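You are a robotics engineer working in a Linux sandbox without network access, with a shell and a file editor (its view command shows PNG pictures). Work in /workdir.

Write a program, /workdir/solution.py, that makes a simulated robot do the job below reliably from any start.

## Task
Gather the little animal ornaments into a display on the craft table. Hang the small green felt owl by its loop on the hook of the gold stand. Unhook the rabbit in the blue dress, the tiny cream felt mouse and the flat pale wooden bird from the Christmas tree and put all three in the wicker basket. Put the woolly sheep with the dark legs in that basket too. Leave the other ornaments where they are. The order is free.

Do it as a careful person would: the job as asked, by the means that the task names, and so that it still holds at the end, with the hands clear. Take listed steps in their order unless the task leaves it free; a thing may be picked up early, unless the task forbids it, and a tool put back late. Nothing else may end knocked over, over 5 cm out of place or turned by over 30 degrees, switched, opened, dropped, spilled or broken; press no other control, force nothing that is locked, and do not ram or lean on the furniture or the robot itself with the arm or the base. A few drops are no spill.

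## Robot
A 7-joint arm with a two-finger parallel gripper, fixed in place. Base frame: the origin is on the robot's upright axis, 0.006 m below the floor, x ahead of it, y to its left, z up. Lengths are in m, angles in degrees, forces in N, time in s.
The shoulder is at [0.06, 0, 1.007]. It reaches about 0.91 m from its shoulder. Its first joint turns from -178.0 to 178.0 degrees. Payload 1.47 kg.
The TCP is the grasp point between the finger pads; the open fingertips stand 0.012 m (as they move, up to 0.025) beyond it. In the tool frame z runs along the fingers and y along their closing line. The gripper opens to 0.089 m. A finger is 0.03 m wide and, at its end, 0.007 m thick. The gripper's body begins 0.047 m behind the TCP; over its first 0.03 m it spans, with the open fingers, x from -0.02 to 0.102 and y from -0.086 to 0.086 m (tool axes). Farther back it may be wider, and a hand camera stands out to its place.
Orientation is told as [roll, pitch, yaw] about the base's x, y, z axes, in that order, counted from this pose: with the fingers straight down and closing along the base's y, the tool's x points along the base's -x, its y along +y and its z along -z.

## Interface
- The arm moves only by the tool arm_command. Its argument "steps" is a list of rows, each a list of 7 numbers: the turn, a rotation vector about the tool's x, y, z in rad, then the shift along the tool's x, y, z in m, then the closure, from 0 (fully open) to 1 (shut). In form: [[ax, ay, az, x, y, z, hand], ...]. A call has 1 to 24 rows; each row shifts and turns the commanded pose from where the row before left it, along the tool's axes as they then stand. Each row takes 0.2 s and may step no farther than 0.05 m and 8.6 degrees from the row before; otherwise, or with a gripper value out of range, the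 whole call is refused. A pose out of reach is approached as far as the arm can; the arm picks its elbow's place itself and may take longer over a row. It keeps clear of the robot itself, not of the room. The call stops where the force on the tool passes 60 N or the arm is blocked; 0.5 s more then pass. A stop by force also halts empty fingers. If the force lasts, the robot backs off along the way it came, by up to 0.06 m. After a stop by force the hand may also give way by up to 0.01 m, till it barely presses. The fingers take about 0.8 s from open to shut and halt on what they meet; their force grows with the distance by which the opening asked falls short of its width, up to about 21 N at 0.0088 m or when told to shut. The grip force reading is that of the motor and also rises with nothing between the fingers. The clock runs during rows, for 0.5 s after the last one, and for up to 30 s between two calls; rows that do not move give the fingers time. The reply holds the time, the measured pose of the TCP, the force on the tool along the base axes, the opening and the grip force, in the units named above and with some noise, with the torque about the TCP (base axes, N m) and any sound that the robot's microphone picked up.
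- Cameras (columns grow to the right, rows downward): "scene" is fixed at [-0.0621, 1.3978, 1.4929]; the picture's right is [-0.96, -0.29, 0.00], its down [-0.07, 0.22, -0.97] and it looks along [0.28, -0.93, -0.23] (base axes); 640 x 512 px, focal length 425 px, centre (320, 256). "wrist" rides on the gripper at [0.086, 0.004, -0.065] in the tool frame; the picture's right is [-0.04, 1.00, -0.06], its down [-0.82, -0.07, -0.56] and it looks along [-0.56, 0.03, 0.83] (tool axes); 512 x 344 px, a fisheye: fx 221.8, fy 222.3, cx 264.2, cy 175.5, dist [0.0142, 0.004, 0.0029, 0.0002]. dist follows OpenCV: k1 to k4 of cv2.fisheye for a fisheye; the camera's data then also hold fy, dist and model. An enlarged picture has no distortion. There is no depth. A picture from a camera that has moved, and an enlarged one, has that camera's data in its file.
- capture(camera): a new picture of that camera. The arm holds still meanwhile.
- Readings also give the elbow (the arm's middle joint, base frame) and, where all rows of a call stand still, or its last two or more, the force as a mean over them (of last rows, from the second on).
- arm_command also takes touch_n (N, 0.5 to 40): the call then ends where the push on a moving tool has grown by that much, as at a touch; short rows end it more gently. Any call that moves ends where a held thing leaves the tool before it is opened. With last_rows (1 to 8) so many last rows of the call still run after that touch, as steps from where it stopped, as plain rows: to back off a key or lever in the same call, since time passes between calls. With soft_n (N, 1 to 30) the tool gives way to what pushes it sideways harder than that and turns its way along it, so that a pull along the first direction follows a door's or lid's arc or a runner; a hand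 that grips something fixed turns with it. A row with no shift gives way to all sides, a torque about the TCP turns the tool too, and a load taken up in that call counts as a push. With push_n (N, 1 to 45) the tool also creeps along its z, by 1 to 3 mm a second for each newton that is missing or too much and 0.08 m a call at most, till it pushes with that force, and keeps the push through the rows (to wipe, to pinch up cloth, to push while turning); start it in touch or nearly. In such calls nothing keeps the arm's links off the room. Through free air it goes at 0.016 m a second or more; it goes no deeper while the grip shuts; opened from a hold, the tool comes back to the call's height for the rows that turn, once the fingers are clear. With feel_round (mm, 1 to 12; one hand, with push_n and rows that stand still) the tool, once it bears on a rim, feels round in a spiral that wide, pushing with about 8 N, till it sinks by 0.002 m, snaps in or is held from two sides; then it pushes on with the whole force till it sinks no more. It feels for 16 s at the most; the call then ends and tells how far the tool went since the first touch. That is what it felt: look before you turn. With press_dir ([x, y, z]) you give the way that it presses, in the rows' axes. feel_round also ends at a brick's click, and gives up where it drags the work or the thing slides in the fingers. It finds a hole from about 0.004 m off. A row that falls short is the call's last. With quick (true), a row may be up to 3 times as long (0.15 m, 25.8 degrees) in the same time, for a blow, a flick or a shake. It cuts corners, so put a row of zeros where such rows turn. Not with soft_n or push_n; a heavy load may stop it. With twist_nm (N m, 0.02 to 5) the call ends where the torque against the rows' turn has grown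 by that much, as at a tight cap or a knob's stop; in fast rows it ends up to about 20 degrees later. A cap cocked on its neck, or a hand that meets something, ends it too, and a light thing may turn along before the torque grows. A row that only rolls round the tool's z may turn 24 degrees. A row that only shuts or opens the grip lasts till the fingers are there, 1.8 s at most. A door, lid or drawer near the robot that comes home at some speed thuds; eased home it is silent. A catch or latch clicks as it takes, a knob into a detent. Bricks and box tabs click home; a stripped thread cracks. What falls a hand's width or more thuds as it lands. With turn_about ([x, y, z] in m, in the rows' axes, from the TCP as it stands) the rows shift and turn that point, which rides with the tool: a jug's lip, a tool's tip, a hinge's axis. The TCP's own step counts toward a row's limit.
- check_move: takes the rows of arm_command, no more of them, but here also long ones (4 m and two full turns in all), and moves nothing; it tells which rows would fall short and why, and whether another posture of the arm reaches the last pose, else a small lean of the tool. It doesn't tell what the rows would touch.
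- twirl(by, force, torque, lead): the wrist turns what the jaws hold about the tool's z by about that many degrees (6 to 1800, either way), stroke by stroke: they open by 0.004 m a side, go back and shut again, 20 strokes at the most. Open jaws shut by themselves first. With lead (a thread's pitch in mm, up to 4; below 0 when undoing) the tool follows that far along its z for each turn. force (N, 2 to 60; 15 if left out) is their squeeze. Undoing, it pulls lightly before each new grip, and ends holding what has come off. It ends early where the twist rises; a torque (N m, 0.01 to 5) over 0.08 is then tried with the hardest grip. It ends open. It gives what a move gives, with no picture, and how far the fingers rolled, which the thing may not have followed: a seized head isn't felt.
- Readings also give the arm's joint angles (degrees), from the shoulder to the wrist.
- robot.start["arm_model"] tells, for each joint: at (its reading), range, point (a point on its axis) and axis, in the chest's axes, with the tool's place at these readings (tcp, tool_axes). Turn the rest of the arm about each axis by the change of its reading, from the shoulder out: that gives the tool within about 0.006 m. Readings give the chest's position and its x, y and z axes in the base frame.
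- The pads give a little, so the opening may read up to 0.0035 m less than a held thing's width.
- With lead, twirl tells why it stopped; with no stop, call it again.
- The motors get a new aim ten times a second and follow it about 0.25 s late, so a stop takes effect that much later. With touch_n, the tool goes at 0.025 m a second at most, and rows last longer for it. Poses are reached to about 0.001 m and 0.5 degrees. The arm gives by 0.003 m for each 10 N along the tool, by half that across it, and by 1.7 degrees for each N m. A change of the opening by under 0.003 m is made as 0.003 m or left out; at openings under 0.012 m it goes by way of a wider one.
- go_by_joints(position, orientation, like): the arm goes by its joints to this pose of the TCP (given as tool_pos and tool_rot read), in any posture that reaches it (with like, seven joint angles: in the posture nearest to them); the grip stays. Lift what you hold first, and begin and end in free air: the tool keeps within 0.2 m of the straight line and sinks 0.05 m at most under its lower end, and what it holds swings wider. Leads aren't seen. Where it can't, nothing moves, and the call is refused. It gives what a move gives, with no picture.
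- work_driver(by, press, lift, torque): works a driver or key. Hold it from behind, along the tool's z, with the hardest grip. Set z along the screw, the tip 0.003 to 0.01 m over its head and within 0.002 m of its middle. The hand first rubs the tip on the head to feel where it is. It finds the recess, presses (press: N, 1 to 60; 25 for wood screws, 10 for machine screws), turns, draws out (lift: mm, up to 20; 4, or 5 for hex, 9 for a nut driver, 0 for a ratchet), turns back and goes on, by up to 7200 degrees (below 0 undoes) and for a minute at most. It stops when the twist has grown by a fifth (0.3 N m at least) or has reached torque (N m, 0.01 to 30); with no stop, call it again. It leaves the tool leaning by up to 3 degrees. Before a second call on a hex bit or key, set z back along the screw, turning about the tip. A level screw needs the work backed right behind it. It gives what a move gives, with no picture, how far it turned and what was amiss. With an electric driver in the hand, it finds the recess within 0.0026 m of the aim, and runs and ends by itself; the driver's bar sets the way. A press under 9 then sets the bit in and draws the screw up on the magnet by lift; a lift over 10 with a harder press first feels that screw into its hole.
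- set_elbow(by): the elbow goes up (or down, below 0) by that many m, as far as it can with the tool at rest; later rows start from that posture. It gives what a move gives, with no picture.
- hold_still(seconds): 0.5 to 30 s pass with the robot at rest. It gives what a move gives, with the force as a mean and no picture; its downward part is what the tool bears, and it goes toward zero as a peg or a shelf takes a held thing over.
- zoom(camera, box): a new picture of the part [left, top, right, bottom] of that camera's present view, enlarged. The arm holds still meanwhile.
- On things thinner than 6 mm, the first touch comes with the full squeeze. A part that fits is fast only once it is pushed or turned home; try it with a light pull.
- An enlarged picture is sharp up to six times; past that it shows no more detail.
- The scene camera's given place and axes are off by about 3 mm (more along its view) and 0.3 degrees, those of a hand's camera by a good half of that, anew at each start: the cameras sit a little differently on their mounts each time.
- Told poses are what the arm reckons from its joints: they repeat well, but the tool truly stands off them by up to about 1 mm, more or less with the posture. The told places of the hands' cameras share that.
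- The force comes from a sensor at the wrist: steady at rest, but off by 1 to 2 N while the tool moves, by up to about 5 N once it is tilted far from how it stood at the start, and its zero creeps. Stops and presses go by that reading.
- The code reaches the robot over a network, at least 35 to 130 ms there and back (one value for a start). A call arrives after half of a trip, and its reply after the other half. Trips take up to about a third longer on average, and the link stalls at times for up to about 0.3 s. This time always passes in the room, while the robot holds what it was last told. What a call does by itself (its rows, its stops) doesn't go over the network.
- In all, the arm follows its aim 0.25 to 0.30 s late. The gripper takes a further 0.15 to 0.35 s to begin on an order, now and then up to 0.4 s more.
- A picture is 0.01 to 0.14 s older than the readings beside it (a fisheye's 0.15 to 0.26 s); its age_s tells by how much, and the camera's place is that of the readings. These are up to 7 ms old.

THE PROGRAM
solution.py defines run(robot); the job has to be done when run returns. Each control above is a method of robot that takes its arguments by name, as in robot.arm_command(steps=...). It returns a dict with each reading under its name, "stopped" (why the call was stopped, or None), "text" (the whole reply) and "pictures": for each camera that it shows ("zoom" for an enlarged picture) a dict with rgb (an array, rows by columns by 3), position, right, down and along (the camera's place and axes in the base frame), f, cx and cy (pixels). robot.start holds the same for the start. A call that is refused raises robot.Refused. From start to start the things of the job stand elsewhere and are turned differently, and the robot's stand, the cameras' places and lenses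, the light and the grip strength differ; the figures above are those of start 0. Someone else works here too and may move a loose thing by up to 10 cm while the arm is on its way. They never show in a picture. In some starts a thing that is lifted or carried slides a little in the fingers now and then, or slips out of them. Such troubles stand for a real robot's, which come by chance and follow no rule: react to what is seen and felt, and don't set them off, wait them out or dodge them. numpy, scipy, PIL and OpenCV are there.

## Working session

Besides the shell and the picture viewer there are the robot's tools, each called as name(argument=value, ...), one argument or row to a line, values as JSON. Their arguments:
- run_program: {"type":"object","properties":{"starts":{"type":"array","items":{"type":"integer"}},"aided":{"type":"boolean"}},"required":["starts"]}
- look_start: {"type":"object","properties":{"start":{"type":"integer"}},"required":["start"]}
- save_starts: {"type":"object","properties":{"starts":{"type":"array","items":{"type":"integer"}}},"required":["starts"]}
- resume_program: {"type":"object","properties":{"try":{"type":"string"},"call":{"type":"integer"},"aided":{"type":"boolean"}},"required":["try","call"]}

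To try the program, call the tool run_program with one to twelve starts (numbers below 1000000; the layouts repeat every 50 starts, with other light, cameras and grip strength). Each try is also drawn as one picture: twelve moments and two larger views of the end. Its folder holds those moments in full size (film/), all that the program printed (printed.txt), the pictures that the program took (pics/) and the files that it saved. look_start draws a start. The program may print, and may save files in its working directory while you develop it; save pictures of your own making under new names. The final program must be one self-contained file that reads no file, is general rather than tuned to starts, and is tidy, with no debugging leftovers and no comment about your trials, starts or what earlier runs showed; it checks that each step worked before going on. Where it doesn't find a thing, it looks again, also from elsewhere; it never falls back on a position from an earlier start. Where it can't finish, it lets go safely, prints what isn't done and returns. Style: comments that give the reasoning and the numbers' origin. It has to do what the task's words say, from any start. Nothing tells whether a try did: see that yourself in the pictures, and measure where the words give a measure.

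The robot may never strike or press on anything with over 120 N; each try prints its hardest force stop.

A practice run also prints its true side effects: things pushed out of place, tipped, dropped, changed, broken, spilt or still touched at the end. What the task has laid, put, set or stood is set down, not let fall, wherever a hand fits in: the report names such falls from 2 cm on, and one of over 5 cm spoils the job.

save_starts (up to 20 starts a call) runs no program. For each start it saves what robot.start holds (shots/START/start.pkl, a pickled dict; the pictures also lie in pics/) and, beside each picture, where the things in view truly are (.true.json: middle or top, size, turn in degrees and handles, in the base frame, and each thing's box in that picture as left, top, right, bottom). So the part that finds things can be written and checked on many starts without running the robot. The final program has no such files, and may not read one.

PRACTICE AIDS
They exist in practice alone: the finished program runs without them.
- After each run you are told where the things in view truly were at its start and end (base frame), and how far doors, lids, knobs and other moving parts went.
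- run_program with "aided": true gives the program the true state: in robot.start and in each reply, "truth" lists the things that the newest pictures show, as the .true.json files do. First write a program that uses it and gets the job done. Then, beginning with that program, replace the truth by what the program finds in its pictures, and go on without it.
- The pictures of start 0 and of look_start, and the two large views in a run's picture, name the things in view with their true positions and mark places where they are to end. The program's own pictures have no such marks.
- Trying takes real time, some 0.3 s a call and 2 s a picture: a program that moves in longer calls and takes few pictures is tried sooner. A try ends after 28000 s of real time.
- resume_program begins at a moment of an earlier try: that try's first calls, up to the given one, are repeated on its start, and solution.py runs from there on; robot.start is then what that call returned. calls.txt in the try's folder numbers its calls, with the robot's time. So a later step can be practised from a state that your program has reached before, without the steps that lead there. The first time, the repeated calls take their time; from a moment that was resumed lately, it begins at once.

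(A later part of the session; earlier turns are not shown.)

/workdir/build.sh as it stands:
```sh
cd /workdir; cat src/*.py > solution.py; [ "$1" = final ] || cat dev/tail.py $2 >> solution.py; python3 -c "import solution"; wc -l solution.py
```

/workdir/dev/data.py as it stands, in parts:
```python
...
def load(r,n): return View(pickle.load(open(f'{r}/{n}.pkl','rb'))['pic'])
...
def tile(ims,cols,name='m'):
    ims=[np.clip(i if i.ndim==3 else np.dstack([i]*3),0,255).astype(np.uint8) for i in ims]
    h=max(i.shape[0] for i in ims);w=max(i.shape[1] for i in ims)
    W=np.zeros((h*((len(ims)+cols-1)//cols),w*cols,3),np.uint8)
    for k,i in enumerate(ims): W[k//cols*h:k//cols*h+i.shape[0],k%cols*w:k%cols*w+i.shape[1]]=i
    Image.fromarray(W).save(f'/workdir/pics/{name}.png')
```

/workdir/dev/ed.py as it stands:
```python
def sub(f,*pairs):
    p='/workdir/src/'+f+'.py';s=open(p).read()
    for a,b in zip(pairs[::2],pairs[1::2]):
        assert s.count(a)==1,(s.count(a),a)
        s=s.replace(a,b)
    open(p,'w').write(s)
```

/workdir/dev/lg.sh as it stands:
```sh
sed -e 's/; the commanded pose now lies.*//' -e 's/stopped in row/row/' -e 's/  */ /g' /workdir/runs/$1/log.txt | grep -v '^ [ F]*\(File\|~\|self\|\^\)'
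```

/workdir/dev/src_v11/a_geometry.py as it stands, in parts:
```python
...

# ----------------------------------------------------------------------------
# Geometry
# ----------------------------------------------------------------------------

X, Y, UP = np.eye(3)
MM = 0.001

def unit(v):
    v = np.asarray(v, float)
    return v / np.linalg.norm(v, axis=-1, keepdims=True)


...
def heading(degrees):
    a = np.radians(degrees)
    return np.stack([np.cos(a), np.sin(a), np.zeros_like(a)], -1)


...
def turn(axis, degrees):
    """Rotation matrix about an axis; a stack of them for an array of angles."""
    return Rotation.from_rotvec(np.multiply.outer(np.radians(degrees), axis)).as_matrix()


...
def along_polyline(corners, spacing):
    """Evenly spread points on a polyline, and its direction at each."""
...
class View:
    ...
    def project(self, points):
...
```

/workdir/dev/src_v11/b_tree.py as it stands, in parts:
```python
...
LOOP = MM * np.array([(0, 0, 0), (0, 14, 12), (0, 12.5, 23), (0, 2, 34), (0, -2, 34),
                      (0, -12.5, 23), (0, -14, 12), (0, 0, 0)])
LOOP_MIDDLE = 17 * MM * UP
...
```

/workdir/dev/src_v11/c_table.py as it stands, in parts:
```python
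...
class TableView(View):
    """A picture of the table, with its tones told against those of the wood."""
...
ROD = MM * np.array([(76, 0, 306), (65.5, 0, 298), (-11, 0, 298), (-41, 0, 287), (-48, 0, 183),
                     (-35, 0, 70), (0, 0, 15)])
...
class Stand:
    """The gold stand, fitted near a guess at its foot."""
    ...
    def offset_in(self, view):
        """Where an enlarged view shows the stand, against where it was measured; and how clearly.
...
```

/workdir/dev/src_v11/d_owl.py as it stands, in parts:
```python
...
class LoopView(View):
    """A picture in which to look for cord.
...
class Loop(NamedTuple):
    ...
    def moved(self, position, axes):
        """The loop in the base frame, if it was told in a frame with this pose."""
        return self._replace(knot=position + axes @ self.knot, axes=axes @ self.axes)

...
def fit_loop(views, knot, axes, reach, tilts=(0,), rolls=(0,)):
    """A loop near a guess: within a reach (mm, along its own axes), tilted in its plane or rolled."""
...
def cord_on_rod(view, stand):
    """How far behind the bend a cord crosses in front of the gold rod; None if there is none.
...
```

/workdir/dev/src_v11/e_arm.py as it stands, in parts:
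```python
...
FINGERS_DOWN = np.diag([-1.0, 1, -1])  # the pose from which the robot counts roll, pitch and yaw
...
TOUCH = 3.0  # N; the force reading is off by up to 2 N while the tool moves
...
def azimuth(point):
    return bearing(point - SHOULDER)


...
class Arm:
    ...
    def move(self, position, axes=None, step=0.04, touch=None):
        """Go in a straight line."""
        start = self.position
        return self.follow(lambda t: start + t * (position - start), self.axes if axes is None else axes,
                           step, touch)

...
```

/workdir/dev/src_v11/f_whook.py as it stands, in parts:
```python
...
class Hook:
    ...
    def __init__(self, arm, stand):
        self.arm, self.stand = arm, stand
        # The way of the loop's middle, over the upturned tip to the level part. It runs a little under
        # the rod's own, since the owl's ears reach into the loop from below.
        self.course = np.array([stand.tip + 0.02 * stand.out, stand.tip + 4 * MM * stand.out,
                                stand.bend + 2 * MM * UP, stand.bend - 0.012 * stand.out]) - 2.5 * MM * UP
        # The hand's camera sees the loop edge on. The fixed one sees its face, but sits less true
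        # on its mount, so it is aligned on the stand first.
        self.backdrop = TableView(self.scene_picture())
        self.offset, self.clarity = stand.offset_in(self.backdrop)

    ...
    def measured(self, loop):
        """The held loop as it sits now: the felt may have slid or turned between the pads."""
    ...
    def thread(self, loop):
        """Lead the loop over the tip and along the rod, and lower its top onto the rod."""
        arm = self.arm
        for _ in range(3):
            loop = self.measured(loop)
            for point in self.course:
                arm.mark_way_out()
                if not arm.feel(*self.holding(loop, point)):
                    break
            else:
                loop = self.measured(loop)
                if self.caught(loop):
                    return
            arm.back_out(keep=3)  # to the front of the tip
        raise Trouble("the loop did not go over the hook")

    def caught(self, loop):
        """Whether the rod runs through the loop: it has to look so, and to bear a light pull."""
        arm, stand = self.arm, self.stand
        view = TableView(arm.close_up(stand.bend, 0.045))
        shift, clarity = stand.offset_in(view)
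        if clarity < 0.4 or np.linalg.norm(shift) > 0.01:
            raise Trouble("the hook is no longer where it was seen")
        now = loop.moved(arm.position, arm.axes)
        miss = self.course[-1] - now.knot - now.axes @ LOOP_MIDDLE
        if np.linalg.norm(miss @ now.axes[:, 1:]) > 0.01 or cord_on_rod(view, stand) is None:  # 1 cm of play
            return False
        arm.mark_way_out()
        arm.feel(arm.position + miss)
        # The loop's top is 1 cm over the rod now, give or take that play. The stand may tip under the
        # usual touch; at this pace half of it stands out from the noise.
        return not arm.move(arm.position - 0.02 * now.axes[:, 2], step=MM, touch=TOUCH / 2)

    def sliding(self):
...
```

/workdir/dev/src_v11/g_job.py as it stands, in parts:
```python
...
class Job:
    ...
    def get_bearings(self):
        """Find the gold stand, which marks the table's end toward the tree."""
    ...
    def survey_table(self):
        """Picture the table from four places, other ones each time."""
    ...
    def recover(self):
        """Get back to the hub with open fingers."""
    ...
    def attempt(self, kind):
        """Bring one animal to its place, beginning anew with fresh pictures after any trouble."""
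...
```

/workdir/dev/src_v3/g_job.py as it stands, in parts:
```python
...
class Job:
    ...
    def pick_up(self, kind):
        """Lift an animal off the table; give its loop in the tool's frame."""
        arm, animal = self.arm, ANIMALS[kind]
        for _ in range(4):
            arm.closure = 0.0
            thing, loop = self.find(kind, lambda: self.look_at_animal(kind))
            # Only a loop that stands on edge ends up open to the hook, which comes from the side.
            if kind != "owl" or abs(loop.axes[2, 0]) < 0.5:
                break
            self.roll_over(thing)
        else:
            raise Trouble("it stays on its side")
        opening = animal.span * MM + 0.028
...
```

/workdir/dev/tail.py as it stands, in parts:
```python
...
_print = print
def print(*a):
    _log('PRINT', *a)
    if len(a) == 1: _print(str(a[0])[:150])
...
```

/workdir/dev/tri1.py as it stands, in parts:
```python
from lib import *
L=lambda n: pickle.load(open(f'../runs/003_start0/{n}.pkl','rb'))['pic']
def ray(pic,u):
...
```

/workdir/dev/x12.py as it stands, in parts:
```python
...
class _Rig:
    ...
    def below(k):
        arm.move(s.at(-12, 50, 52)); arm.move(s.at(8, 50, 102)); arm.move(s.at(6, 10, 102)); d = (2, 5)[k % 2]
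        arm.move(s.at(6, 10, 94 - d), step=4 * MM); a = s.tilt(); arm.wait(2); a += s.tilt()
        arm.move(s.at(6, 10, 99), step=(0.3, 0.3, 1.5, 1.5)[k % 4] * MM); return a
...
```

View /workdir/pics/m.png

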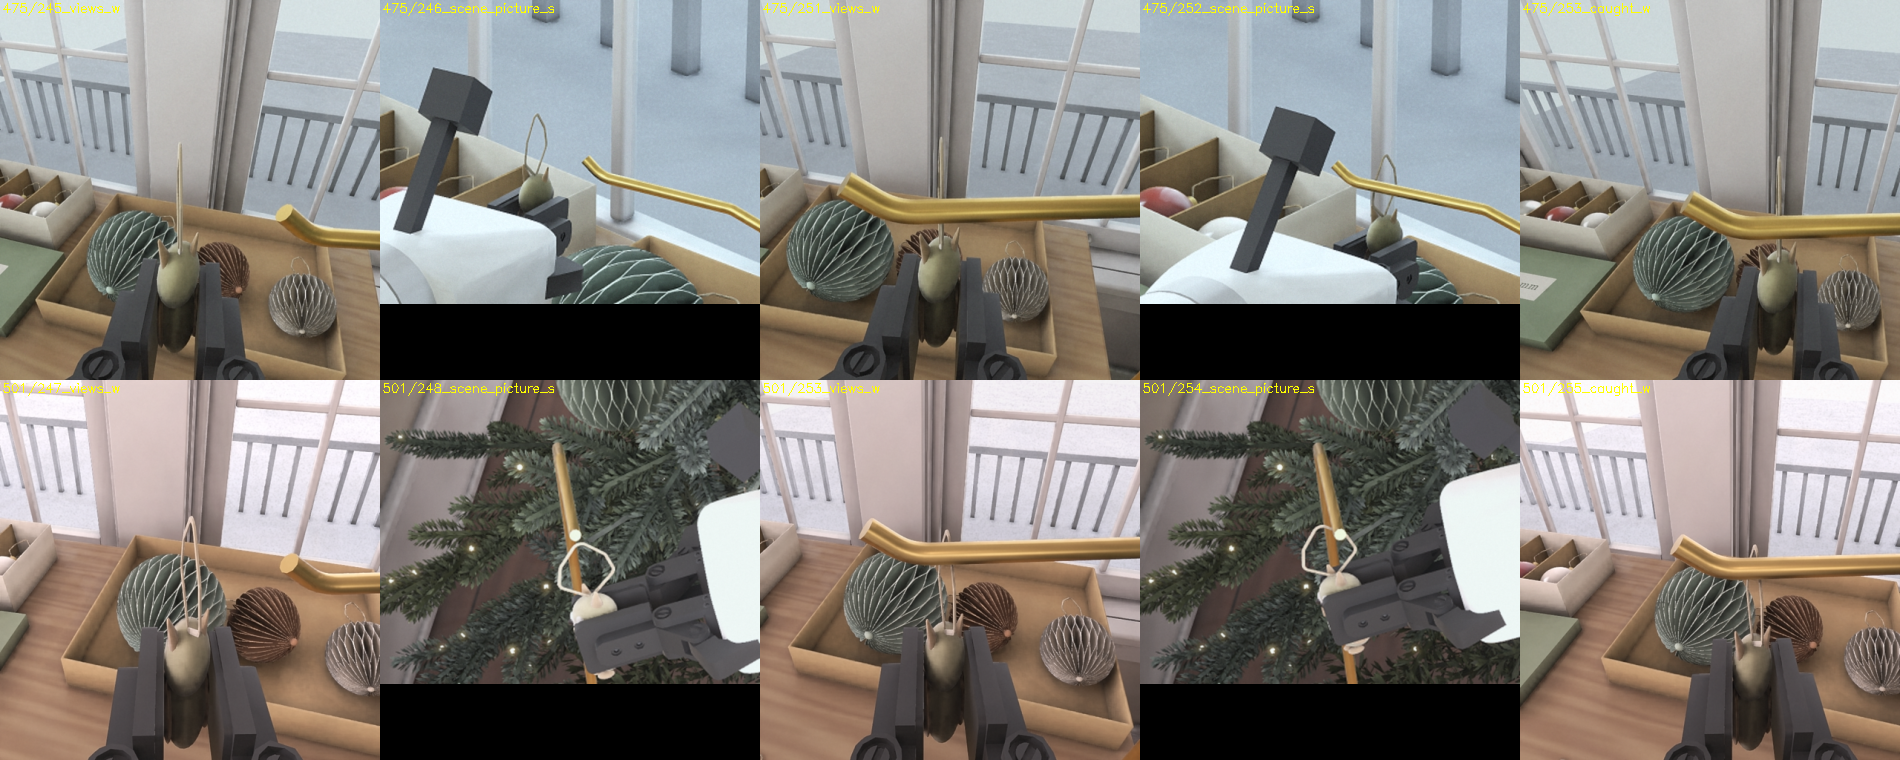

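```bash
cd /workdir/dev; cat data.py; sh lg.sh 094_start501 | grep 'Stand\|Loop'; ls; ls ../shots | tr '\n' ' '
```

```text
import glob,pickle,sys,time
for f in sorted(glob.glob('/workdir/src/*.py')): exec(compile(open(f).read(),f,'exec'))
from PIL import Image
np.set_printoptions(precision=2,suppress=True,linewidth=200)
RUNS=sorted(glob.glob('/workdir/runs/008_start*'))+[f'/workdir/runs/007_start{s}' for s in (3,5,19)]
def load(r,n): return View(pickle.load(open(f'{r}/{n}.pkl','rb'))['pic'])
def truth(r):
    T=pickle.load(open(f'{r}/bird2.pkl','rb'))['truth'];rb=T['felt rabbit ornament']
    return T,np.array(rb['centre']),turn(UP,rb['yaw']+90)
def tile(ims,cols,name='m'):
    ims=[np.clip(i if i.ndim==3 else np.dstack([i]*3),0,255).astype(np.uint8) for i in ims]
    h=max(i.shape[0] for i in ims);w=max(i.shape[1] for i in ims)
    W=np.zeros((h*((len(ims)+cols-1)//cols),w*cols,3),np.uint8)
    for k,i in enumerate(ims): W[k//cols*h:k//cols*h+i.shape[0],k%cols*w:k%cols*w+i.shape[1]]=i
    Image.fromarray(W).save(f'/workdir/pics/{name}.png')
 FIT Loop lying_loop knot=[0.407 0.278 0.782] seen=[0.743 0.773]
 FIT Loop lying_loop knot=[0.395 0.309 0.776] seen=[0.262 0.198]
 FIT Stand score=0.91 foot=[0.614 0.544 0.754] yaw=146.63 out=[-0.835 0.55 0. ] tip=[0.551 0.586 1.06 ] bend=[0.56 0.58 1.052]
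 FIT Loop lying_loop knot=[0.472 0.379 0.765] seen=[0.46 0.634]
 FIT Loop lying_loop knot=[0.441 0.417 0.761] seen=[0.24 0.041]
 FIT Loop measured knot=[0.529 0.593 1.049] seen=[0.818 0.738]
 FIT Loop measured knot=[0.57 0.573 1.028] seen=[0.583 0.806]
 FIT Loop measured knot=[0.528 0.596 1.047] seen=[0.808 0.784]
 FIT Loop measured knot=[0.567 0.573 1.031] seen=[0.531 0.855]
 FIT Loop measured knot=[0.529 0.596 1.047] seen=[0.788 0.868]
 FIT Loop measured knot=[0.566 0.573 1.033] seen=[0.523 0.799]
 FIT Stand score=0.86 foot=[0.608 0.541 0.757] yaw=152.73 out=[-0.889 0.458 0. ] tip=[0.54 0.576 1.063] bend=[0.55 0.571 1.055]
 FIT Loop lying_loop knot=[0.436 0.406 0.771] seen=[0.551 0.532]
 FIT Loop lying_loop knot=[0.46 0.365 0.771] seen=[0.132 0.113]
 FIT Loop measured knot=[0.517 0.586 1.043] seen=[0.585 0.944]
 FIT Loop measured knot=[0.56 0.564 1.036] seen=[0.528 0.914]
creep.py
data.py
ed.py
ex1.py
ex2.py
ex3.py
ex4.py
fl.py
fl2.py
forces.py
kin.py
lg.sh
lib.py
mont.py
pk.py
pp.py
rect.py
scatter.py
src_v1
src_v10
src_v11
src_v2
src_v3
src_v4
src_v5
src_v6
src_v7
src_v8
src_v9
stay.py
strokes.py
t_468.py
t_468b.py
t_area.py
t_area2.py
t_bk.py
t_bk2.py
t_bk3.py
t_close.py
t_close2.py
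t_end.py
t_false.py
t_floor.py
t_floor2.py
t_fr.py
t_frame.py
t_hang.py
t_hang2.py
t_hang3.py
t_hang4.py
t_hook.py
t_hook2.py
t_hue.py
t_j.py
t_loop.py
t_lost.py
t_lost2.py
t_moved.py
t_new.py
t_off.py
t_off2.py
t_off3.py
t_off4.py
t_over.py
t_paper.py
t_ref.py
t_sieve.py
t_sieve2.py
t_sil.py
t_sil0.py
t_sil2.py
t_sil3.py
t_slide.py
t_st.py
t_stats.py
t_tab0.py
t_tab1.py
t_tab2.py
t_tab3.py
t_tab4.py
t_thread.py
t_tree.py
t_unhook.py
t_wrist.py
tail.py
tr.py
tri1.py
tri2.py
x1.py
x10.py
x11.py
x12.py
x13.py
x14.py
x2.py
x3.py
x4.py
x5.py
x6.py
x7.py
x8.py
x9.py
xo.py
0 1 10 11 12 13 14 15 16 17 18 19 2 20 21 22 23 24 25 26 27 28 29 3 4 5 6 7 8 9 
```

save_starts(
  starts=[475,501],
)

```text
shots/475: start.pkl, pics/000_scene.true.json, pics/000_wrist.true.json
shots/501: start.pkl, pics/000_scene.true.json, pics/000_wrist.true.json
```

```bash
cd /workdir/dev; python3 - <<'E'
import json
for s in (475,501):
    T=json.load(open(f'../shots/{s}/pics/000_scene.true.json'))
    for x in (T['things'] if isinstance(T,dict) else T):
        if 'stand' in x['name'] or 'owl' in x['name']: print(s,x)
E
cat t_st.py; cat t_thread.py; ls ../runs | sed 's/_start/ /' | awk '{a[$1]=a[$1]" "$2} END{for(k in a) print k, a[k]}' | sort | tail -32
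```

```text
475 {'name': 'felt owl ornament', 'centre': [0.368, 0.422, 0.783], 'size': [0.032, 0.031, 0.087], 'yaw': 45.0, 'tilt': 84, 'foot_top_z': [0.757, 0.81], 'box': [301, 425, 320, 440]}
475 {'name': 'display stand hook', 'top': [0.484, 0.604, 1.072], 'size': [0.016, 0.06], 'yaw': -121.0}
501 {'name': 'felt owl ornament', 'centre': [0.468, 0.384, 0.77], 'size': [0.032, 0.031, 0.087], 'yaw': 44.0, 'tilt': 84, 'foot_top_z': [0.743, 0.796], 'box': [287, 357, 296, 377]}
501 {'name': 'display stand hook', 'top': [0.575, 0.567, 1.058], 'size': [0.016, 0.06], 'yaw': -122.0}
from data import *
import re
T={452:(.502,.495,1.071,-152),453:(.719,.054,1.061,-158),455:(.76,.032,1.069,161),460:(.491,.744,1.069,-114),462:(.63,.553,1.064,-129),463:(.746,.093,1.069,164),464:(.803,.018,1.055,163),465:(.553,.463,1.054,-117),466:(.565,.597,1.056,-142),467:(.765,.052,1.067,-163),468:(.553,.486,1.061,-148),469:(.444,.563,1.067,-120)}
def stand_of(run):
    l=[l for l in open(run+'/log.txt') if 'FIT Stand' in l][-1]
    st=Stand.__new__(Stand);g=lambda k:np.array(re.search(k+r'=\[(.*?)\]',l)[1].split(),float)
    st.foot,st.tip,st.bend,st.out=g('foot'),g('tip'),g('bend'),g('out');st.yaw=bearing(st.out);st.score=float(re.search(r'score=([\d.]+)',l)[1]);return st
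if __name__=='__main__':
  for s,t in T.items():
    r=f'/workdir/runs/082_start{s}';st=stand_of(r);R=turn(UP,t[3]+270)
    b=TableView(pickle.load(open(sorted(glob.glob(r+'/*scene_picture*'))[0],'rb'))['pic']);off,cl=st.offset_in(b)
    print(s,st.score,((st.bend-t[:3])@R*1e3).round(1),round(wrap(st.yaw-t[3]-270),1),(off@R*1e3).round(1),round(cl,2),*re.findall(r'measured.*seen=(.*)',open(r+'/log.txt').read()))
  r='/workdir/runs/082_start468';st=stand_of(r);ims=[]
  for f in sorted(glob.glob(r+'/*look_at_stand*')):
    v=View(pickle.load(open(f,'rb'))['pic']);im=np.uint8(v.rgb).copy()
    for p in v.project(along_polyline(st.foot+ROD@turn(UP,st.yaw).T,.004)[0]): cv2.circle(im,tuple(np.int32(p)),1,(255,0,0),-1)
    ims.append(cv2.resize(im,(420,420)))
  tile(ims,3)
from data import *
for r in sorted(glob.glob('/workdir/runs/'+sys.argv[1])):
    fs=sorted(glob.glob(r+'/*_views_w.pkl'))
    if len(fs)<3: continue
    a,b=[pickle.load(open(f,'rb'))['truth'] for f in fs[-2:]]
    if 'felt owl ornament' not in a: continue
    o,p=a['felt owl ornament'],b['felt owl ornament'];h,k=a['display stand hook'],b['display stand hook']
    R=turn(UP,h['yaw']-90)
    print(r[14:],'threaded',1000*(np.array(o['centre'])-h['top'])@R,o['tilt'],'hung',1000*(np.array(p['centre'])-k['top'])@R,'hook moved',1000*(np.array(k['top'])-h['top']),k['yaw']-h['yaw'])
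063  453
064  453
065  452
066  453
067  453
068  455
069  460
070  455
071  455
072  453
073  453
074  453
075  453
076  453
077  453
078  453
079  453
080  453
081  453
082  452 453 455 460 462 463 464 465 466 467 468 469
083  453 460 462 465 468
084  468
085  468
086  453 454 455 460 462 465 468 470 471 472 473 474
087  465
088  465
089  465
090  465
091  465
092  465
093  465
094  465 470 475 476 477 478 479 500 501 502 503 504
```

```bash
cd /workdir/dev; cat > t_miss.py <<'E'
from data import *
import re
def P(f): return pickle.load(open(f,'rb'))
def draw(v,things,size=620):
    im=np.uint8(v.rgb).copy();k=size/im.shape[1];im=cv2.resize(im,None,fx=k,fy=k)
    for pts,c in things:
        for p in v.project(pts): cv2.circle(im,tuple(np.int32(p*k)),1,c,-1)
    return im
def first_stand(r):
    l=[l for l in open(r+'/log.txt') if 'FIT Stand' in l][0]
    foot=np.array(re.search(r'foot=\[(.*?)\]',l)[1].split(),float)
    vs=[TableView(P(f)['pic']) for f in sorted(glob.glob(r+'/*look_at_stand*'))[:3]]
    return Stand(vs,foot),vs
if __name__=='__main__':
  ims=[]
  for s in sys.argv[1:]:
    r='/workdir/runs/'+s;st,vs=first_stand(r)
    rod=along_polyline(st.foot+ROD@turn(UP,st.yaw).T,.003)[0]
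    sc=sorted(glob.glob(r+'/*scene_picture*'));b=TableView(P(sc[0])['pic']);off,cl=st.offset_in(b)
    print(s,st.tip*1e3,st.yaw,off*1e3,cl)
    ims+=[draw(v,[(rod,(255,0,0))]) for v in vs[::2]]
    l=[l for l in open(r+'/log.txt') if 'Loop measured' in l][0]
    knot=np.array(re.search(r'knot=\[(.*?)\]',l)[1].split(),float)
    d=P(sorted(glob.glob(r+'/*views_w*'))[0]);A=Rotation.from_euler('xyz',d['rot'],degrees=True).as_matrix()@FINGERS_DOWN
    w=LoopView(d['pic']);c=LoopView(P(sc[1])['pic'],b);c.eye-=off
    f=fit_loop([w,c],knot,np.column_stack([A[:,1],np.cross(A[:,0],A[:,1]),A[:,0]]),(3,6,6),tilts=np.arange(-36,37,12))
    print(f.knot*1e3,f.axes[:,2],f.seen)
    L=f.knot+along_polyline(LOOP,.002)[0]@f.axes.T
    ims+=[draw(v,[(rod,(255,0,0)),(L,(0,0,255))]) for v in (w,c)]
  tile([cv2.resize(i,None,fx=.8,fy=.8,interpolation=cv2.INTER_AREA) for i in ims],4)
E
python3 t_miss.py 094_start475 094_start501
```

```text
094_start475 [ 453.17  625.85 1074.99] 148.5206165018375 [ 6.92 -1.07 -3.01] 0.7191625237464905
[ 425.74  631.12 1062.98] [0.01 0.06 1.  ] [0.57 0.76]
094_start501 [ 550.72  585.65 1060.11] 146.74721816638547 [-3.61  3.03 -8.9 ] 0.8270987272262573
[ 527.85  593.38 1049.11] [-0.01  0.1   0.99] [0.78 0.77]
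```

View /workdir/pics/m.png

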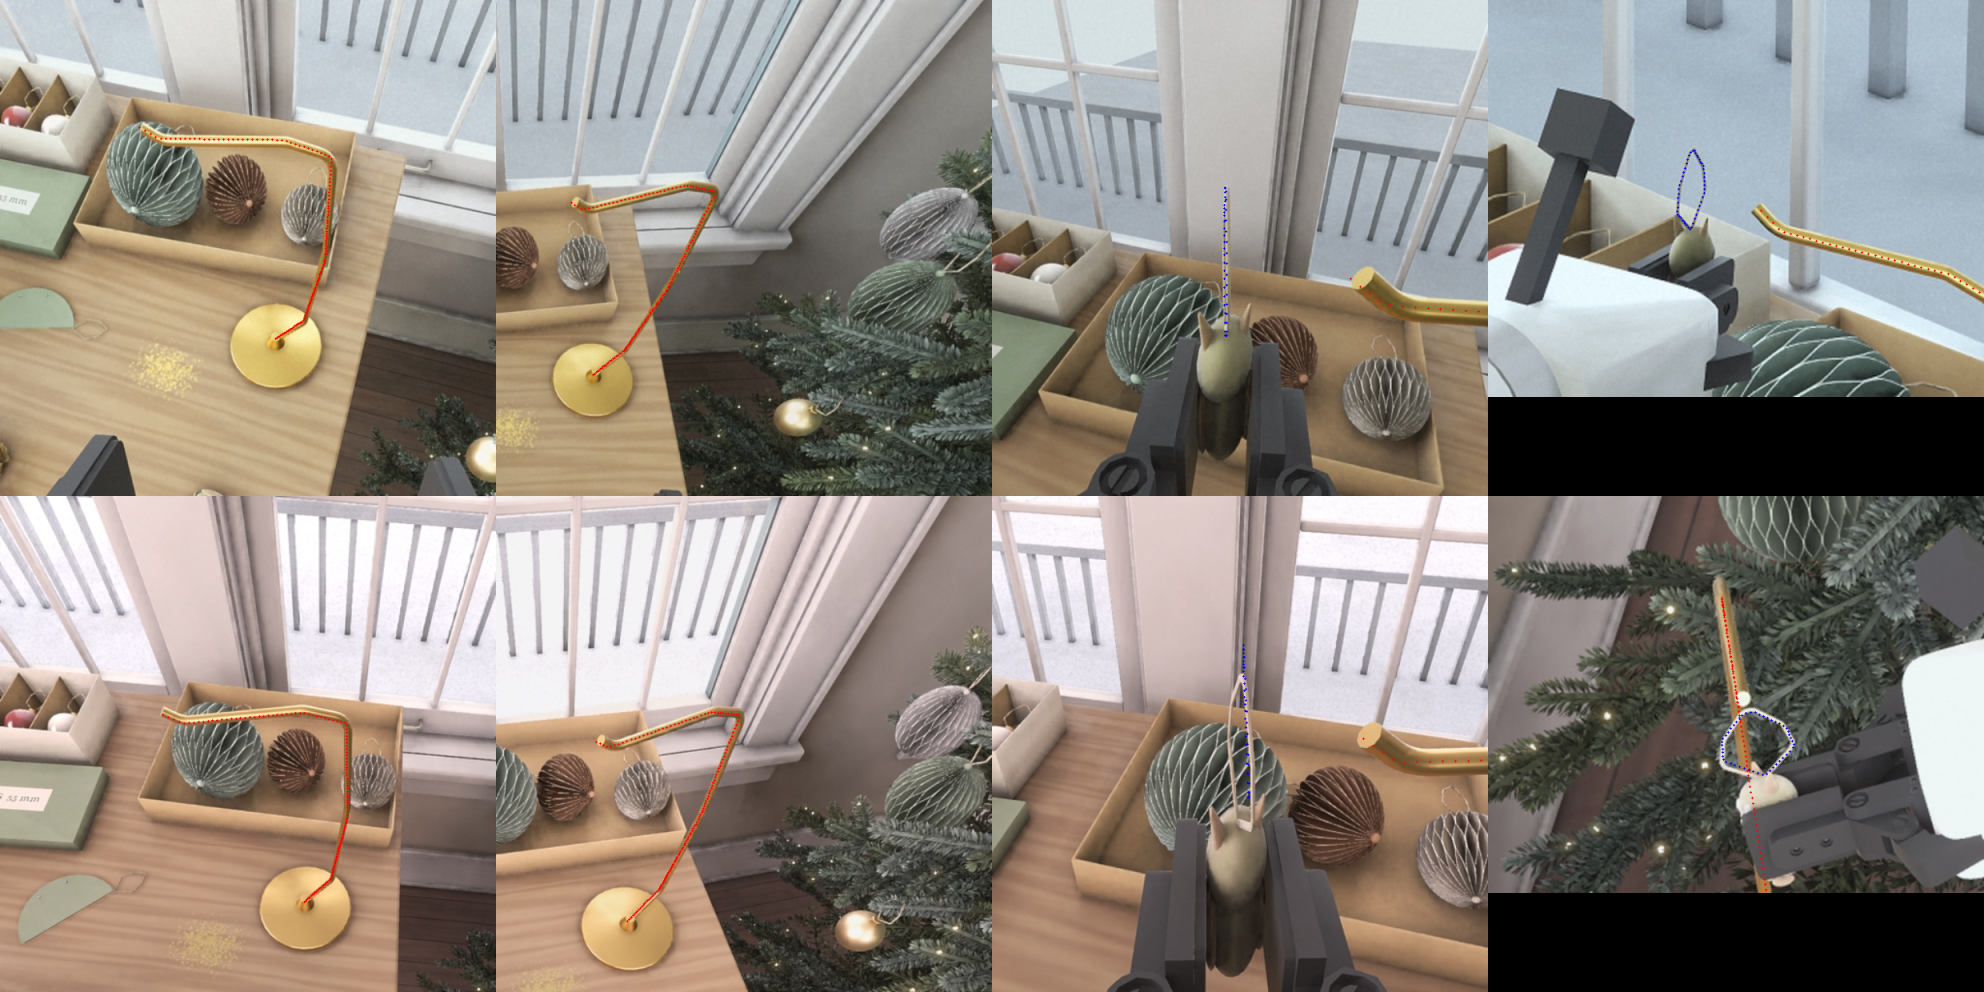

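```bash
cd /workdir/dev; python3 t_st.py | cut -c1-150; grep -c 'Loop measured' ../runs/08[2-6]_*/log.txt ../runs/094*/log.txt | sed 's/..\/runs\///; s/\/log.txt//' | tr '\n' ' '
```

```text
452 0.91 [21.9 -1.4 -6. ] 0.6 [ 1.1 -0.8 -3.2] 0.82 [0.499 0.865] [0.458 0.907]
453 0.91 [21.1 -6.4 -5. ] -0.6 [5.4 3.6 6.4] 0.54 [0.694 0.916] [0.782 0.9  ]
455 0.92 [21.2 -0.1 -4. ] -0.6 [-6.8 10.4  1.2] 0.96
460 0.96 [22.3 -1.  -1. ] -0.3 [ 2.   6.1 -5.8] 0.93 [0.655 0.612] [0.788 0.722]
462 0.88 [20.5 -1.4 -2. ] 0.0 [-2.5 -2.4  3.4] 0.8 [0.87  0.927] [0.912 0.926]
463 0.92 [22.7 -2.9 -4. ] -0.3 [-2.1  3.4  4.6] 0.84 [0.655 0.896] [0.705 0.896]
464 0.91 [23.1 -0.3 -6. ] 0.3 [-3.   7.5  8.5] 0.9 [0.761 0.946] [0.729 0.898]
465 0.97 [19.2 -2.5 -7. ] 0.1 [-1.8 -0.6  0.9] 0.68 [0.695 0.85 ] [0.823 0.836]
466 0.88 [19.   1.6  2. ] -0.8 [  3.4   0.1 -10.3] 0.85 [0.568 0.909] [0.717 0.907]
467 0.95 [22.1  0.6 -1. ] 0.4 [-0.3 -5.6 -0.3] 0.94 [0.507 0.83 ] [0.816 0.746]
468 0.88 [22.2 -7.9 -5. ] -1.2 [-3.1 -0.4  6.7] 0.78 [0.583 0.273] [0.487 0.387]
469 0.94 [21.5  0.8 -5. ] 0.2 [-5.6 -2.2  1.5] 0.73 [0.543 0.934] [0.762 0.847]
082_start452:2 082_start453:2 082_start455:0 082_start460:2 082_start462:2 082_start463:2 082_start464:2 082_start465:2 082_start466:2 082_start467:2 082_start468:2 082_start469:2 083_start453:0 083_start460:2 083_start462:2 083_start465:2 083_start468:2 084_start468:0 085_start468:0 086_start453:2 086_start454:2 086_start455:2 086_start460:2 086_start462:2 086_start465:0 086_start468:2 086_start470:6 086_start471:2 086_start472:2 086_start473:2 086_start474:2 094_start465:0 094_start470:2 094_start475:9 094_start476:2 094_start477:2 094_start478:2 094_start479:2 094_start500:2 094_start501:8 094_start502:2 094_start503:2 094_start504:2 
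```

```bash
cd /workdir/dev; python3 - <<'E'
from ed import *
sub('f_whook',
'''# ----------------------------------------------------------------------------


class Hook:''','''# ----------------------------------------------------------------------------

PLAY = 0.01  # how far the rod can get from the loop's middle before it meets the cord


class Hook:''',
'''        # The way of the loop's middle, over the upturned tip to the level part. It runs a little under
        # the rod's own, since the owl's ears reach into the loop from below.
''','''        # The way of the loop's middle, over the upturned tip to the level part.
''',
'''stand.bend - 0.012 * stand.out]) - 2.5 * MM * UP''','''stand.bend - 0.012 * stand.out])''',
'''        for _ in range(3):
            loop = self.measured(loop)''','''        for _ in range(4):
            loop = self.measured(loop)''',
'''        """Whether the rod runs through the loop: it has to look so, and to bear a light pull."""''',
'''        """Whether the rod runs through the loop: it has to look so, and to bear a light pull.

        After a miss the course is moved toward the side on which the rod has passed.
        """''',
'''        now = loop.moved(arm.position, arm.axes)
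        miss = self.course[-1] - now.knot - now.axes @ LOOP_MIDDLE
        if np.linalg.norm(miss @ now.axes[:, 1:]) > 0.01 or cord_on_rod(view, stand) is None:  # 1 cm of play
            return False
''','''        nearer = PLAY * unit(view.eye - self.course[-1])
        if cord_on_rod(view, stand) is None:
            self.course += nearer
            return False
        now = loop.moved(arm.position, arm.axes)
        miss = self.course[-1] - now.knot - now.axes @ LOOP_MIDDLE
        if np.linalg.norm(miss @ now.axes[:, 1:]) > PLAY:
            return False
''',
'''        # The loop's top is 1 cm over the rod now, give or take that play. The stand may tip under the
        # usual touch; at this pace half of it stands out from the noise.
        return not arm.move(arm.position - 0.02 * now.axes[:, 2], step=MM, touch=TOUCH / 2)
''','''        # The loop's top is 13 mm over the rod now, give or take the play. The stand may tip under the
        # usual touch; at this pace half of it stands out from the noise.
        if arm.move(arm.position - (0.013 + PLAY) * now.axes[:, 2], step=MM, touch=TOUCH / 2):
            self.course -= nearer
            return False
        return True
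''')
E
cat > x15.py <<'E'

# owl only, with a deliberate error of the course along the wrist camera's ray
_hi = Hook.__init__; _E = []
def _init(self, arm, stand):
    _hi(self, arm, stand)
    self.course += _E[0] * unit(UP - heading(azimuth(stand.tip)))
Hook.__init__ = _init
_ca = Hook.caught
def _caught(self, loop):
    c = self.course[-1].copy(); p = self.arm.position; r = _ca(self, loop)
    _print('caught', r, 'dz course %.0f' % (1e3 * (self.course[-1] - c)[2]), 'sank %.0f' % (1e3 * (p - self.arm.position)[2])); return r
Hook.caught = _caught
def _run(robot):
    job = Job(robot); _E.append(0.014 * (1 if int(abs(job.arm.camera[0]) * 1e5) % 2 else -1)); _print('error', _E)
    job.get_bearings(); job.survey_table(); _print(job.attempt('owl')); job.recover()
E
cd ..; sh build.sh dev dev/x15.py
```

```text
1743 solution.py
```

run_program(
  starts=[475,501,470,505,506,507,508,509],
)

```text
start 475: the program ran to its end; ended at 112 s after 71 calls; force stops 0; side effects: none; picture: runs/096_start475/film.png
truly, at the start (base frame, m): felt owl ornament middle [0.368, 0.422, 0.783], turned 45.0 degrees; display stand hook top [0.484, 0.604, 1.072], turned -121.0 degrees; wooden bird ornament middle [0.502, -0.117, 1.401], turned -46.0 degrees; wicker basket middle [0.033, 0.644, 0.818], turned -44.0 degrees; felt rabbit ornament middle [0.56, -0.179, 1.6], turned -46.0 degrees; felt mouse ornament middle [0.538, -0.1, 1.528], turned -45.0 degrees; felt sheep ornament middle [0.302, 0.318, 0.783], turned 48.0 degrees; large lace bow middle [0.411, -0.219, 1.137], turned -46.0 degrees; large ribbon bow middle [0.433, -0.298, 1.249], turned -46.0 degrees; teal paper honeycomb ball middle [0.667, 0.101, 1.313], turned -46.0 degrees; pink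 paper honeycomb drop middle [0.471, -0.291, 1.074], turned -46.0 degrees; knitted skate ornament middle [0.497, -0.347, 1.335], turned -46.0 degrees
truly, at the end (base frame, m): felt owl ornament middle [0.476, 0.609, 1.033], turned 177.0 degrees; display stand hook top [0.484, 0.604, 1.072], turned -121.0 degrees; wooden bird ornament middle [0.502, -0.117, 1.401], turned -46.0 degrees; wicker basket middle [0.033, 0.644, 0.818], turned -44.0 degrees; felt rabbit ornament middle [0.56, -0.179, 1.6], turned -46.0 degrees; felt mouse ornament middle [0.538, -0.1, 1.528], turned -45.0 degrees; felt sheep ornament middle [0.302, 0.318, 0.783], turned 48.0 degrees
truly, parts that move: right table drawer slides from 0 (shut) to 320 (open) mm: 0 at the start, 0 to 0 on the way, 0 at the end; green fold-out ornament cover turns from 0 (shut) to 355 (open) degrees: -0 at the start, -0 to -0 on the way, -0 at the end
error [0.014]
caught True dz course 0 sank 18
True

start 501: the program ran to its end; ended at 135 s after 99 calls; force stops 0; side effects: none; picture: runs/096_start501/film.png
truly, at the start (base frame, m): felt owl ornament middle [0.468, 0.384, 0.77], turned 44.0 degrees; display stand hook top [0.575, 0.567, 1.058], turned -122.0 degrees; wicker basket middle [0.232, 0.564, 0.805], turned -59.0 degrees; felt rabbit ornament middle [0.643, -0.223, 1.586], turned -47.0 degrees; felt mouse ornament middle [0.623, -0.143, 1.514], turned -47.0 degrees; felt sheep ornament middle [0.4, 0.281, 0.769], turned 45.0 degrees; large lace bow middle [0.492, -0.258, 1.123], turned -47.0 degrees; large ribbon bow middle [0.512, -0.338, 1.235], turned -47.0 degrees; pink paper honeycomb drop middle [0.55, -0.332, 1.06], turned -47.0 degrees; teal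 paper honeycomb ball middle [0.758, 0.054, 1.299], turned -47.0 degrees
truly, at the end (base frame, m): felt owl ornament middle [0.566, 0.574, 1.019], turned 177.0 degrees; display stand hook top [0.575, 0.568, 1.058], turned -123.0 degrees; wicker basket middle [0.232, 0.564, 0.805], turned -59.0 degrees; felt rabbit ornament middle [0.643, -0.223, 1.586], turned -47.0 degrees; felt mouse ornament middle [0.623, -0.143, 1.514], turned -47.0 degrees; felt sheep ornament middle [0.4, 0.281, 0.769], turned 45.0 degrees
truly, parts that move: green fold-out ornament cover turns from 0 (shut) to 355 (open) degrees: -0 at the start, -0 to -0 on the way, -0 at the end
error [-0.014]
caught False dz course 6 sank 0
caught True dz course 0 sank 2
True

start 470: the program ran to its end; ended at 290 s after 174 calls; force stops 0; side effects: none; picture: runs/096_start470/film.png
truly, at the start (base frame, m): felt owl ornament middle [0.422, 0.373, 0.764], turned 44.0 degrees; display stand hook top [0.535, 0.528, 1.053], turned -126.0 degrees; wicker basket middle [0.214, 0.467, 0.798], turned 127.0 degrees; felt rabbit ornament middle [0.575, -0.239, 1.581], turned -49.0 degrees; felt mouse ornament middle [0.558, -0.159, 1.509], turned -49.0 degrees; felt sheep ornament middle [0.349, 0.273, 0.763], turned 43.0 degrees; large lace bow middle [0.423, -0.269, 1.117], turned -49.0 degrees; large ribbon bow middle [0.44, -0.349, 1.23], turned -49.0 degrees; teal paper honeycomb ball middle [0.7, 0.034, 1.294], turned -49.0 degrees; pink paper honeycomb drop middle [0.479, -0.345, 1.055], turned -49.0 degrees; knitted skate ornament middle [0.501, -0.402, 1.316], turned -49.0 degrees
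truly, at the end (base frame, m): felt owl ornament middle [0.525, 0.53, 1.014], turned 171.0 degrees; display stand hook top [0.533, 0.525, 1.053], turned -124.0 degrees; wicker basket middle [0.214, 0.467, 0.798], turned 127.0 degrees; felt rabbit ornament middle [0.575, -0.239, 1.581], turned -49.0 degrees; felt mouse ornament middle [0.558, -0.159, 1.509], turned -49.0 degrees; felt sheep ornament middle [0.349, 0.273, 0.763], turned 43.0 degrees
truly, parts that move: green fold-out ornament cover turns from 0 (shut) to 355 (open) degrees: -0 at the start, -0 to -0 on the way, -0 at the end; right table drawer slides from 0 (shut) to 320 (open) mm: 0 at the start, 0 to 0 on the way, 0 at the end
error [0.014]
caught True dz course 0 sank 13
The owl: it was not seen on the hook after letting go.
The owl: it has to be taken anew where there is more room.
caught True dz course 0 sank 21
True

start 505: the program ran to its end; ended at 108 s after 70 calls; force stops 0; side effects: none; picture: runs/096_start505/film.png
truly, at the start (base frame, m): felt owl ornament middle [0.528, -0.006, 0.78], turned -1.0 degrees; display stand hook top [0.76, 0.032, 1.069], turned 161.0 degrees; wooden bird ornament middle [0.232, -0.477, 1.397], turned -92.0 degrees; wicker basket middle [0.487, 0.367, 0.813], turned -86.0 degrees; felt rabbit ornament middle [0.227, -0.562, 1.596], turned -92.0 degrees; felt mouse ornament middle [0.269, -0.491, 1.524], turned -92.0 degrees; felt sheep ornament middle [0.406, -0.032, 0.779], turned 1.0 degrees
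truly, at the end (base frame, m): felt owl ornament middle [0.752, 0.039, 1.029], turned 100.0 degrees; display stand hook top [0.751, 0.036, 1.069], turned 165.0 degrees; wooden bird ornament middle [0.232, -0.477, 1.397], turned -92.0 degrees; wicker basket middle [0.487, 0.367, 0.813], turned -86.0 degrees; felt rabbit ornament middle [0.227, -0.562, 1.596], turned -92.0 degrees; felt mouse ornament middle [0.269, -0.491, 1.524], turned -92.0 degrees; felt sheep ornament middle [0.406, -0.032, 0.779], turned 1.0 degrees
truly, parts that move: green fold-out ornament cover turns from 0 (shut) to 355 (open) degrees: -0 at the start, -0 to -0 on the way, -0 at the end
error [0.014]
caught True dz course 0 sank 18
True

start 506: the program ran to its end; ended at 215 s after 134 calls; force stops 0; side effects: none; picture: runs/096_start506/film.png
truly, at the start (base frame, m): felt owl ornament middle [0.432, 0.419, 0.781], turned 48.0 degrees; display stand hook top [0.551, 0.572, 1.07], turned -129.0 degrees; wooden bird ornament middle [0.582, -0.115, 1.399], turned -44.0 degrees; wicker basket middle [0.22, 0.553, 0.817], turned -56.0 degrees; felt rabbit ornament middle [0.642, -0.176, 1.598], turned -44.0 degrees; felt mouse ornament middle [0.617, -0.097, 1.525], turned -44.0 degrees; felt sheep ornament middle [0.369, 0.314, 0.78], turned 51.0 degrees; large lace bow middle [0.494, -0.22, 1.134], turned -44.0 degrees; large ribbon bow middle [0.518, -0.298, 1.247], turned -44.0 degrees; pink paper honeycomb drop middle [0.556, -0.29, 1.072], turned -44.0 degrees; teal paper honeycomb ball middle [0.741, 0.108, 1.311], turned -44.0 degrees; knitted skate ornament middle [0.583, -0.345, 1.333], turned -44.0 degrees
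truly, at the end (base frame, m): felt owl ornament middle [0.544, 0.558, 1.031], turned 173.0 degrees; display stand hook top [0.557, 0.55, 1.07], turned -122.0 degrees; wooden bird ornament middle [0.582, -0.115, 1.399], turned -44.0 degrees; wicker basket middle [0.22, 0.553, 0.817], turned -56.0 degrees; felt rabbit ornament middle [0.642, -0.176, 1.598], turned -44.0 degrees; felt mouse ornament middle [0.617, -0.097, 1.525], turned -44.0 degrees; felt sheep ornament middle [0.369, 0.314, 0.78], turned 51.0 degrees
truly, parts that move: green fold-out ornament cover turns from 0 (shut) to 355 (open) degrees: -0 at the start, -0 to -0 on the way, -0 at the end
error [0.014]
The owl: the hook is no longer where it was seen.
caught True dz course 0 sank 20
True

start 507: the program ran to its end; ended at 104 s after 70 calls; force stops 0; side effects: none; picture: runs/096_start507/film.png
truly, at the start (base frame, m): felt owl ornament middle [0.386, 0.321, 0.778], turned 45.0 degrees; display stand hook top [0.494, 0.484, 1.067], turned -126.0 degrees; wicker basket middle [0.197, 0.449, 0.813], turned -47.0 degrees; felt rabbit ornament middle [0.58, -0.28, 1.594], turned -45.0 degrees; felt mouse ornament middle [0.557, -0.201, 1.522], turned -45.0 degrees; felt sheep ornament middle [0.321, 0.216, 0.777], turned 47.0 degrees; large lace bow middle [0.431, -0.32, 1.131], turned -45.0 degrees; teal paper honeycomb ball middle [0.686, 0.001, 1.307], turned -45.0 degrees; large ribbon bow middle [0.453, -0.399, 1.243], turned -45.0 degrees; pink paper honeycomb drop middle [0.491, -0.392, 1.068], turned -45.0 degrees
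truly, at the end (base frame, m): felt owl ornament middle [0.482, 0.487, 1.028], turned 173.0 degrees; display stand hook top [0.493, 0.48, 1.067], turned -124.0 degrees; wicker basket middle [0.197, 0.449, 0.813], turned -47.0 degrees; felt rabbit ornament middle [0.58, -0.28, 1.594], turned -45.0 degrees; felt mouse ornament middle [0.557, -0.201, 1.522], turned -45.0 degrees; felt sheep ornament middle [0.321, 0.216, 0.777], turned 47.0 degrees
truly, parts that move: green fold-out ornament cover turns from 0 (shut) to 355 (open) degrees: -0 at the start, -0 to -0 on the way, -0 at the end
error [0.014]
caught True dz course 0 sank 14
True

start 508: the program ran to its end; ended at 113 s after 84 calls; force stops 0; side effects: none; picture: runs/096_start508/film.png
truly, at the start (base frame, m): felt owl ornament middle [0.612, 0.079, 0.768], turned 5.0 degrees; display stand hook top [0.816, 0.112, 1.057], turned -165.0 degrees; wooden bird ornament middle [0.35, -0.41, 1.386], turned -88.0 degrees; wicker basket middle [0.503, 0.284, 0.804], turned -98.0 degrees; felt rabbit ornament middle [0.351, -0.495, 1.585], turned -88.0 degrees; felt mouse ornament middle [0.387, -0.422, 1.513], turned -88.0 degrees; felt sheep ornament middle [0.494, 0.046, 0.768], turned 6.0 degrees; large lace bow middle [0.214, -0.424, 1.122], turned -88.0 degrees; teal paper honeycomb ball middle [0.619, -0.359, 1.298], turned -88.0 degrees
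truly, at the end (base frame, m): felt owl ornament middle [0.809, 0.124, 1.018], turned 134.0 degrees; display stand hook top [0.812, 0.113, 1.057], turned -163.0 degrees; wooden bird ornament middle [0.35, -0.41, 1.386], turned -88.0 degrees; wicker basket middle [0.503, 0.284, 0.804], turned -98.0 degrees; felt rabbit ornament middle [0.351, -0.495, 1.585], turned -88.0 degrees; felt mouse ornament middle [0.387, -0.422, 1.513], turned -88.0 degrees; felt sheep ornament middle [0.494, 0.046, 0.768], turned 6.0 degrees
truly, parts that move: green fold-out ornament cover turns from 0 (shut) to 355 (open) degrees: -0 at the start, -0 to -0 on the way, -0 at the end
error [-0.014]
caught False dz course 7 sank 0
caught True dz course 0 sank 4
True

start 509: the program ran to its end; ended at 548 s after 383 calls; force stops 0; side effects: display stand was pushed out of place; picture: runs/096_start509/film.png
truly, at the start (base frame, m): felt owl ornament middle [0.409, 0.372, 0.772], turned 41.0 degrees; display stand hook top [0.538, 0.527, 1.061], turned -145.0 degrees; wooden bird ornament middle [0.483, -0.178, 1.39], turned -52.0 degrees; wicker basket middle [0.187, 0.542, 0.808], turned 32.0 degrees; felt rabbit ornament middle [0.534, -0.246, 1.588], turned -52.0 degrees; felt mouse ornament middle [0.521, -0.165, 1.516], turned -52.0 degrees; felt sheep ornament middle [0.331, 0.276, 0.771], turned 44.0 degrees; large lace bow middle [0.381, -0.269, 1.125], turned -52.0 degrees; teal paper honeycomb ball middle [0.672, 0.021, 1.301], turned -52.0 degrees; large ribbon bow middle [0.395, -0.35, 1.238], turned -52.0 degrees; pink paper honeycomb drop middle [0.433, -0.347, 1.062], turned -52.0 degrees; knitted skate ornament middle [0.453, -0.406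, 1.324], turned -52.0 degrees
truly, at the end (base frame, m): felt owl ornament middle [0.446, 0.465, 1.021], turned -112.0 degrees; display stand hook top [0.435, 0.45, 1.061], turned -37.0 degrees; wooden bird ornament middle [0.483, -0.178, 1.39], turned -52.0 degrees; wicker basket middle [0.187, 0.542, 0.808], turned 32.0 degrees; felt rabbit ornament middle [0.534, -0.246, 1.588], turned -52.0 degrees; felt mouse ornament middle [0.521, -0.165, 1.516], turned -52.0 degrees; felt sheep ornament middle [0.331, 0.276, 0.771], turned 44.0 degrees
truly, parts that move: green fold-out ornament cover turns from 0 (shut) to 355 (open) degrees: -0 at the start, -0 to -0 on the way, -0 at the end
error [-0.014]
The owl: it slipped from the fingers.
caught False dz course 5 sank 0
The owl: the hook is no longer where it was seen.
On the way back: stopped in row 10: the arm was blocked (hand on something outside); the commanded pose is now the measured one.
caught True dz course 0 sank 0
The owl: it was not seen on the hook after letting go.
The owl: the owl was not seen on the table.
The owl: the stand was not seen on the table.
The owl: the stand was not seen on the table.
The owl: the stand was not seen on the table.
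False
```

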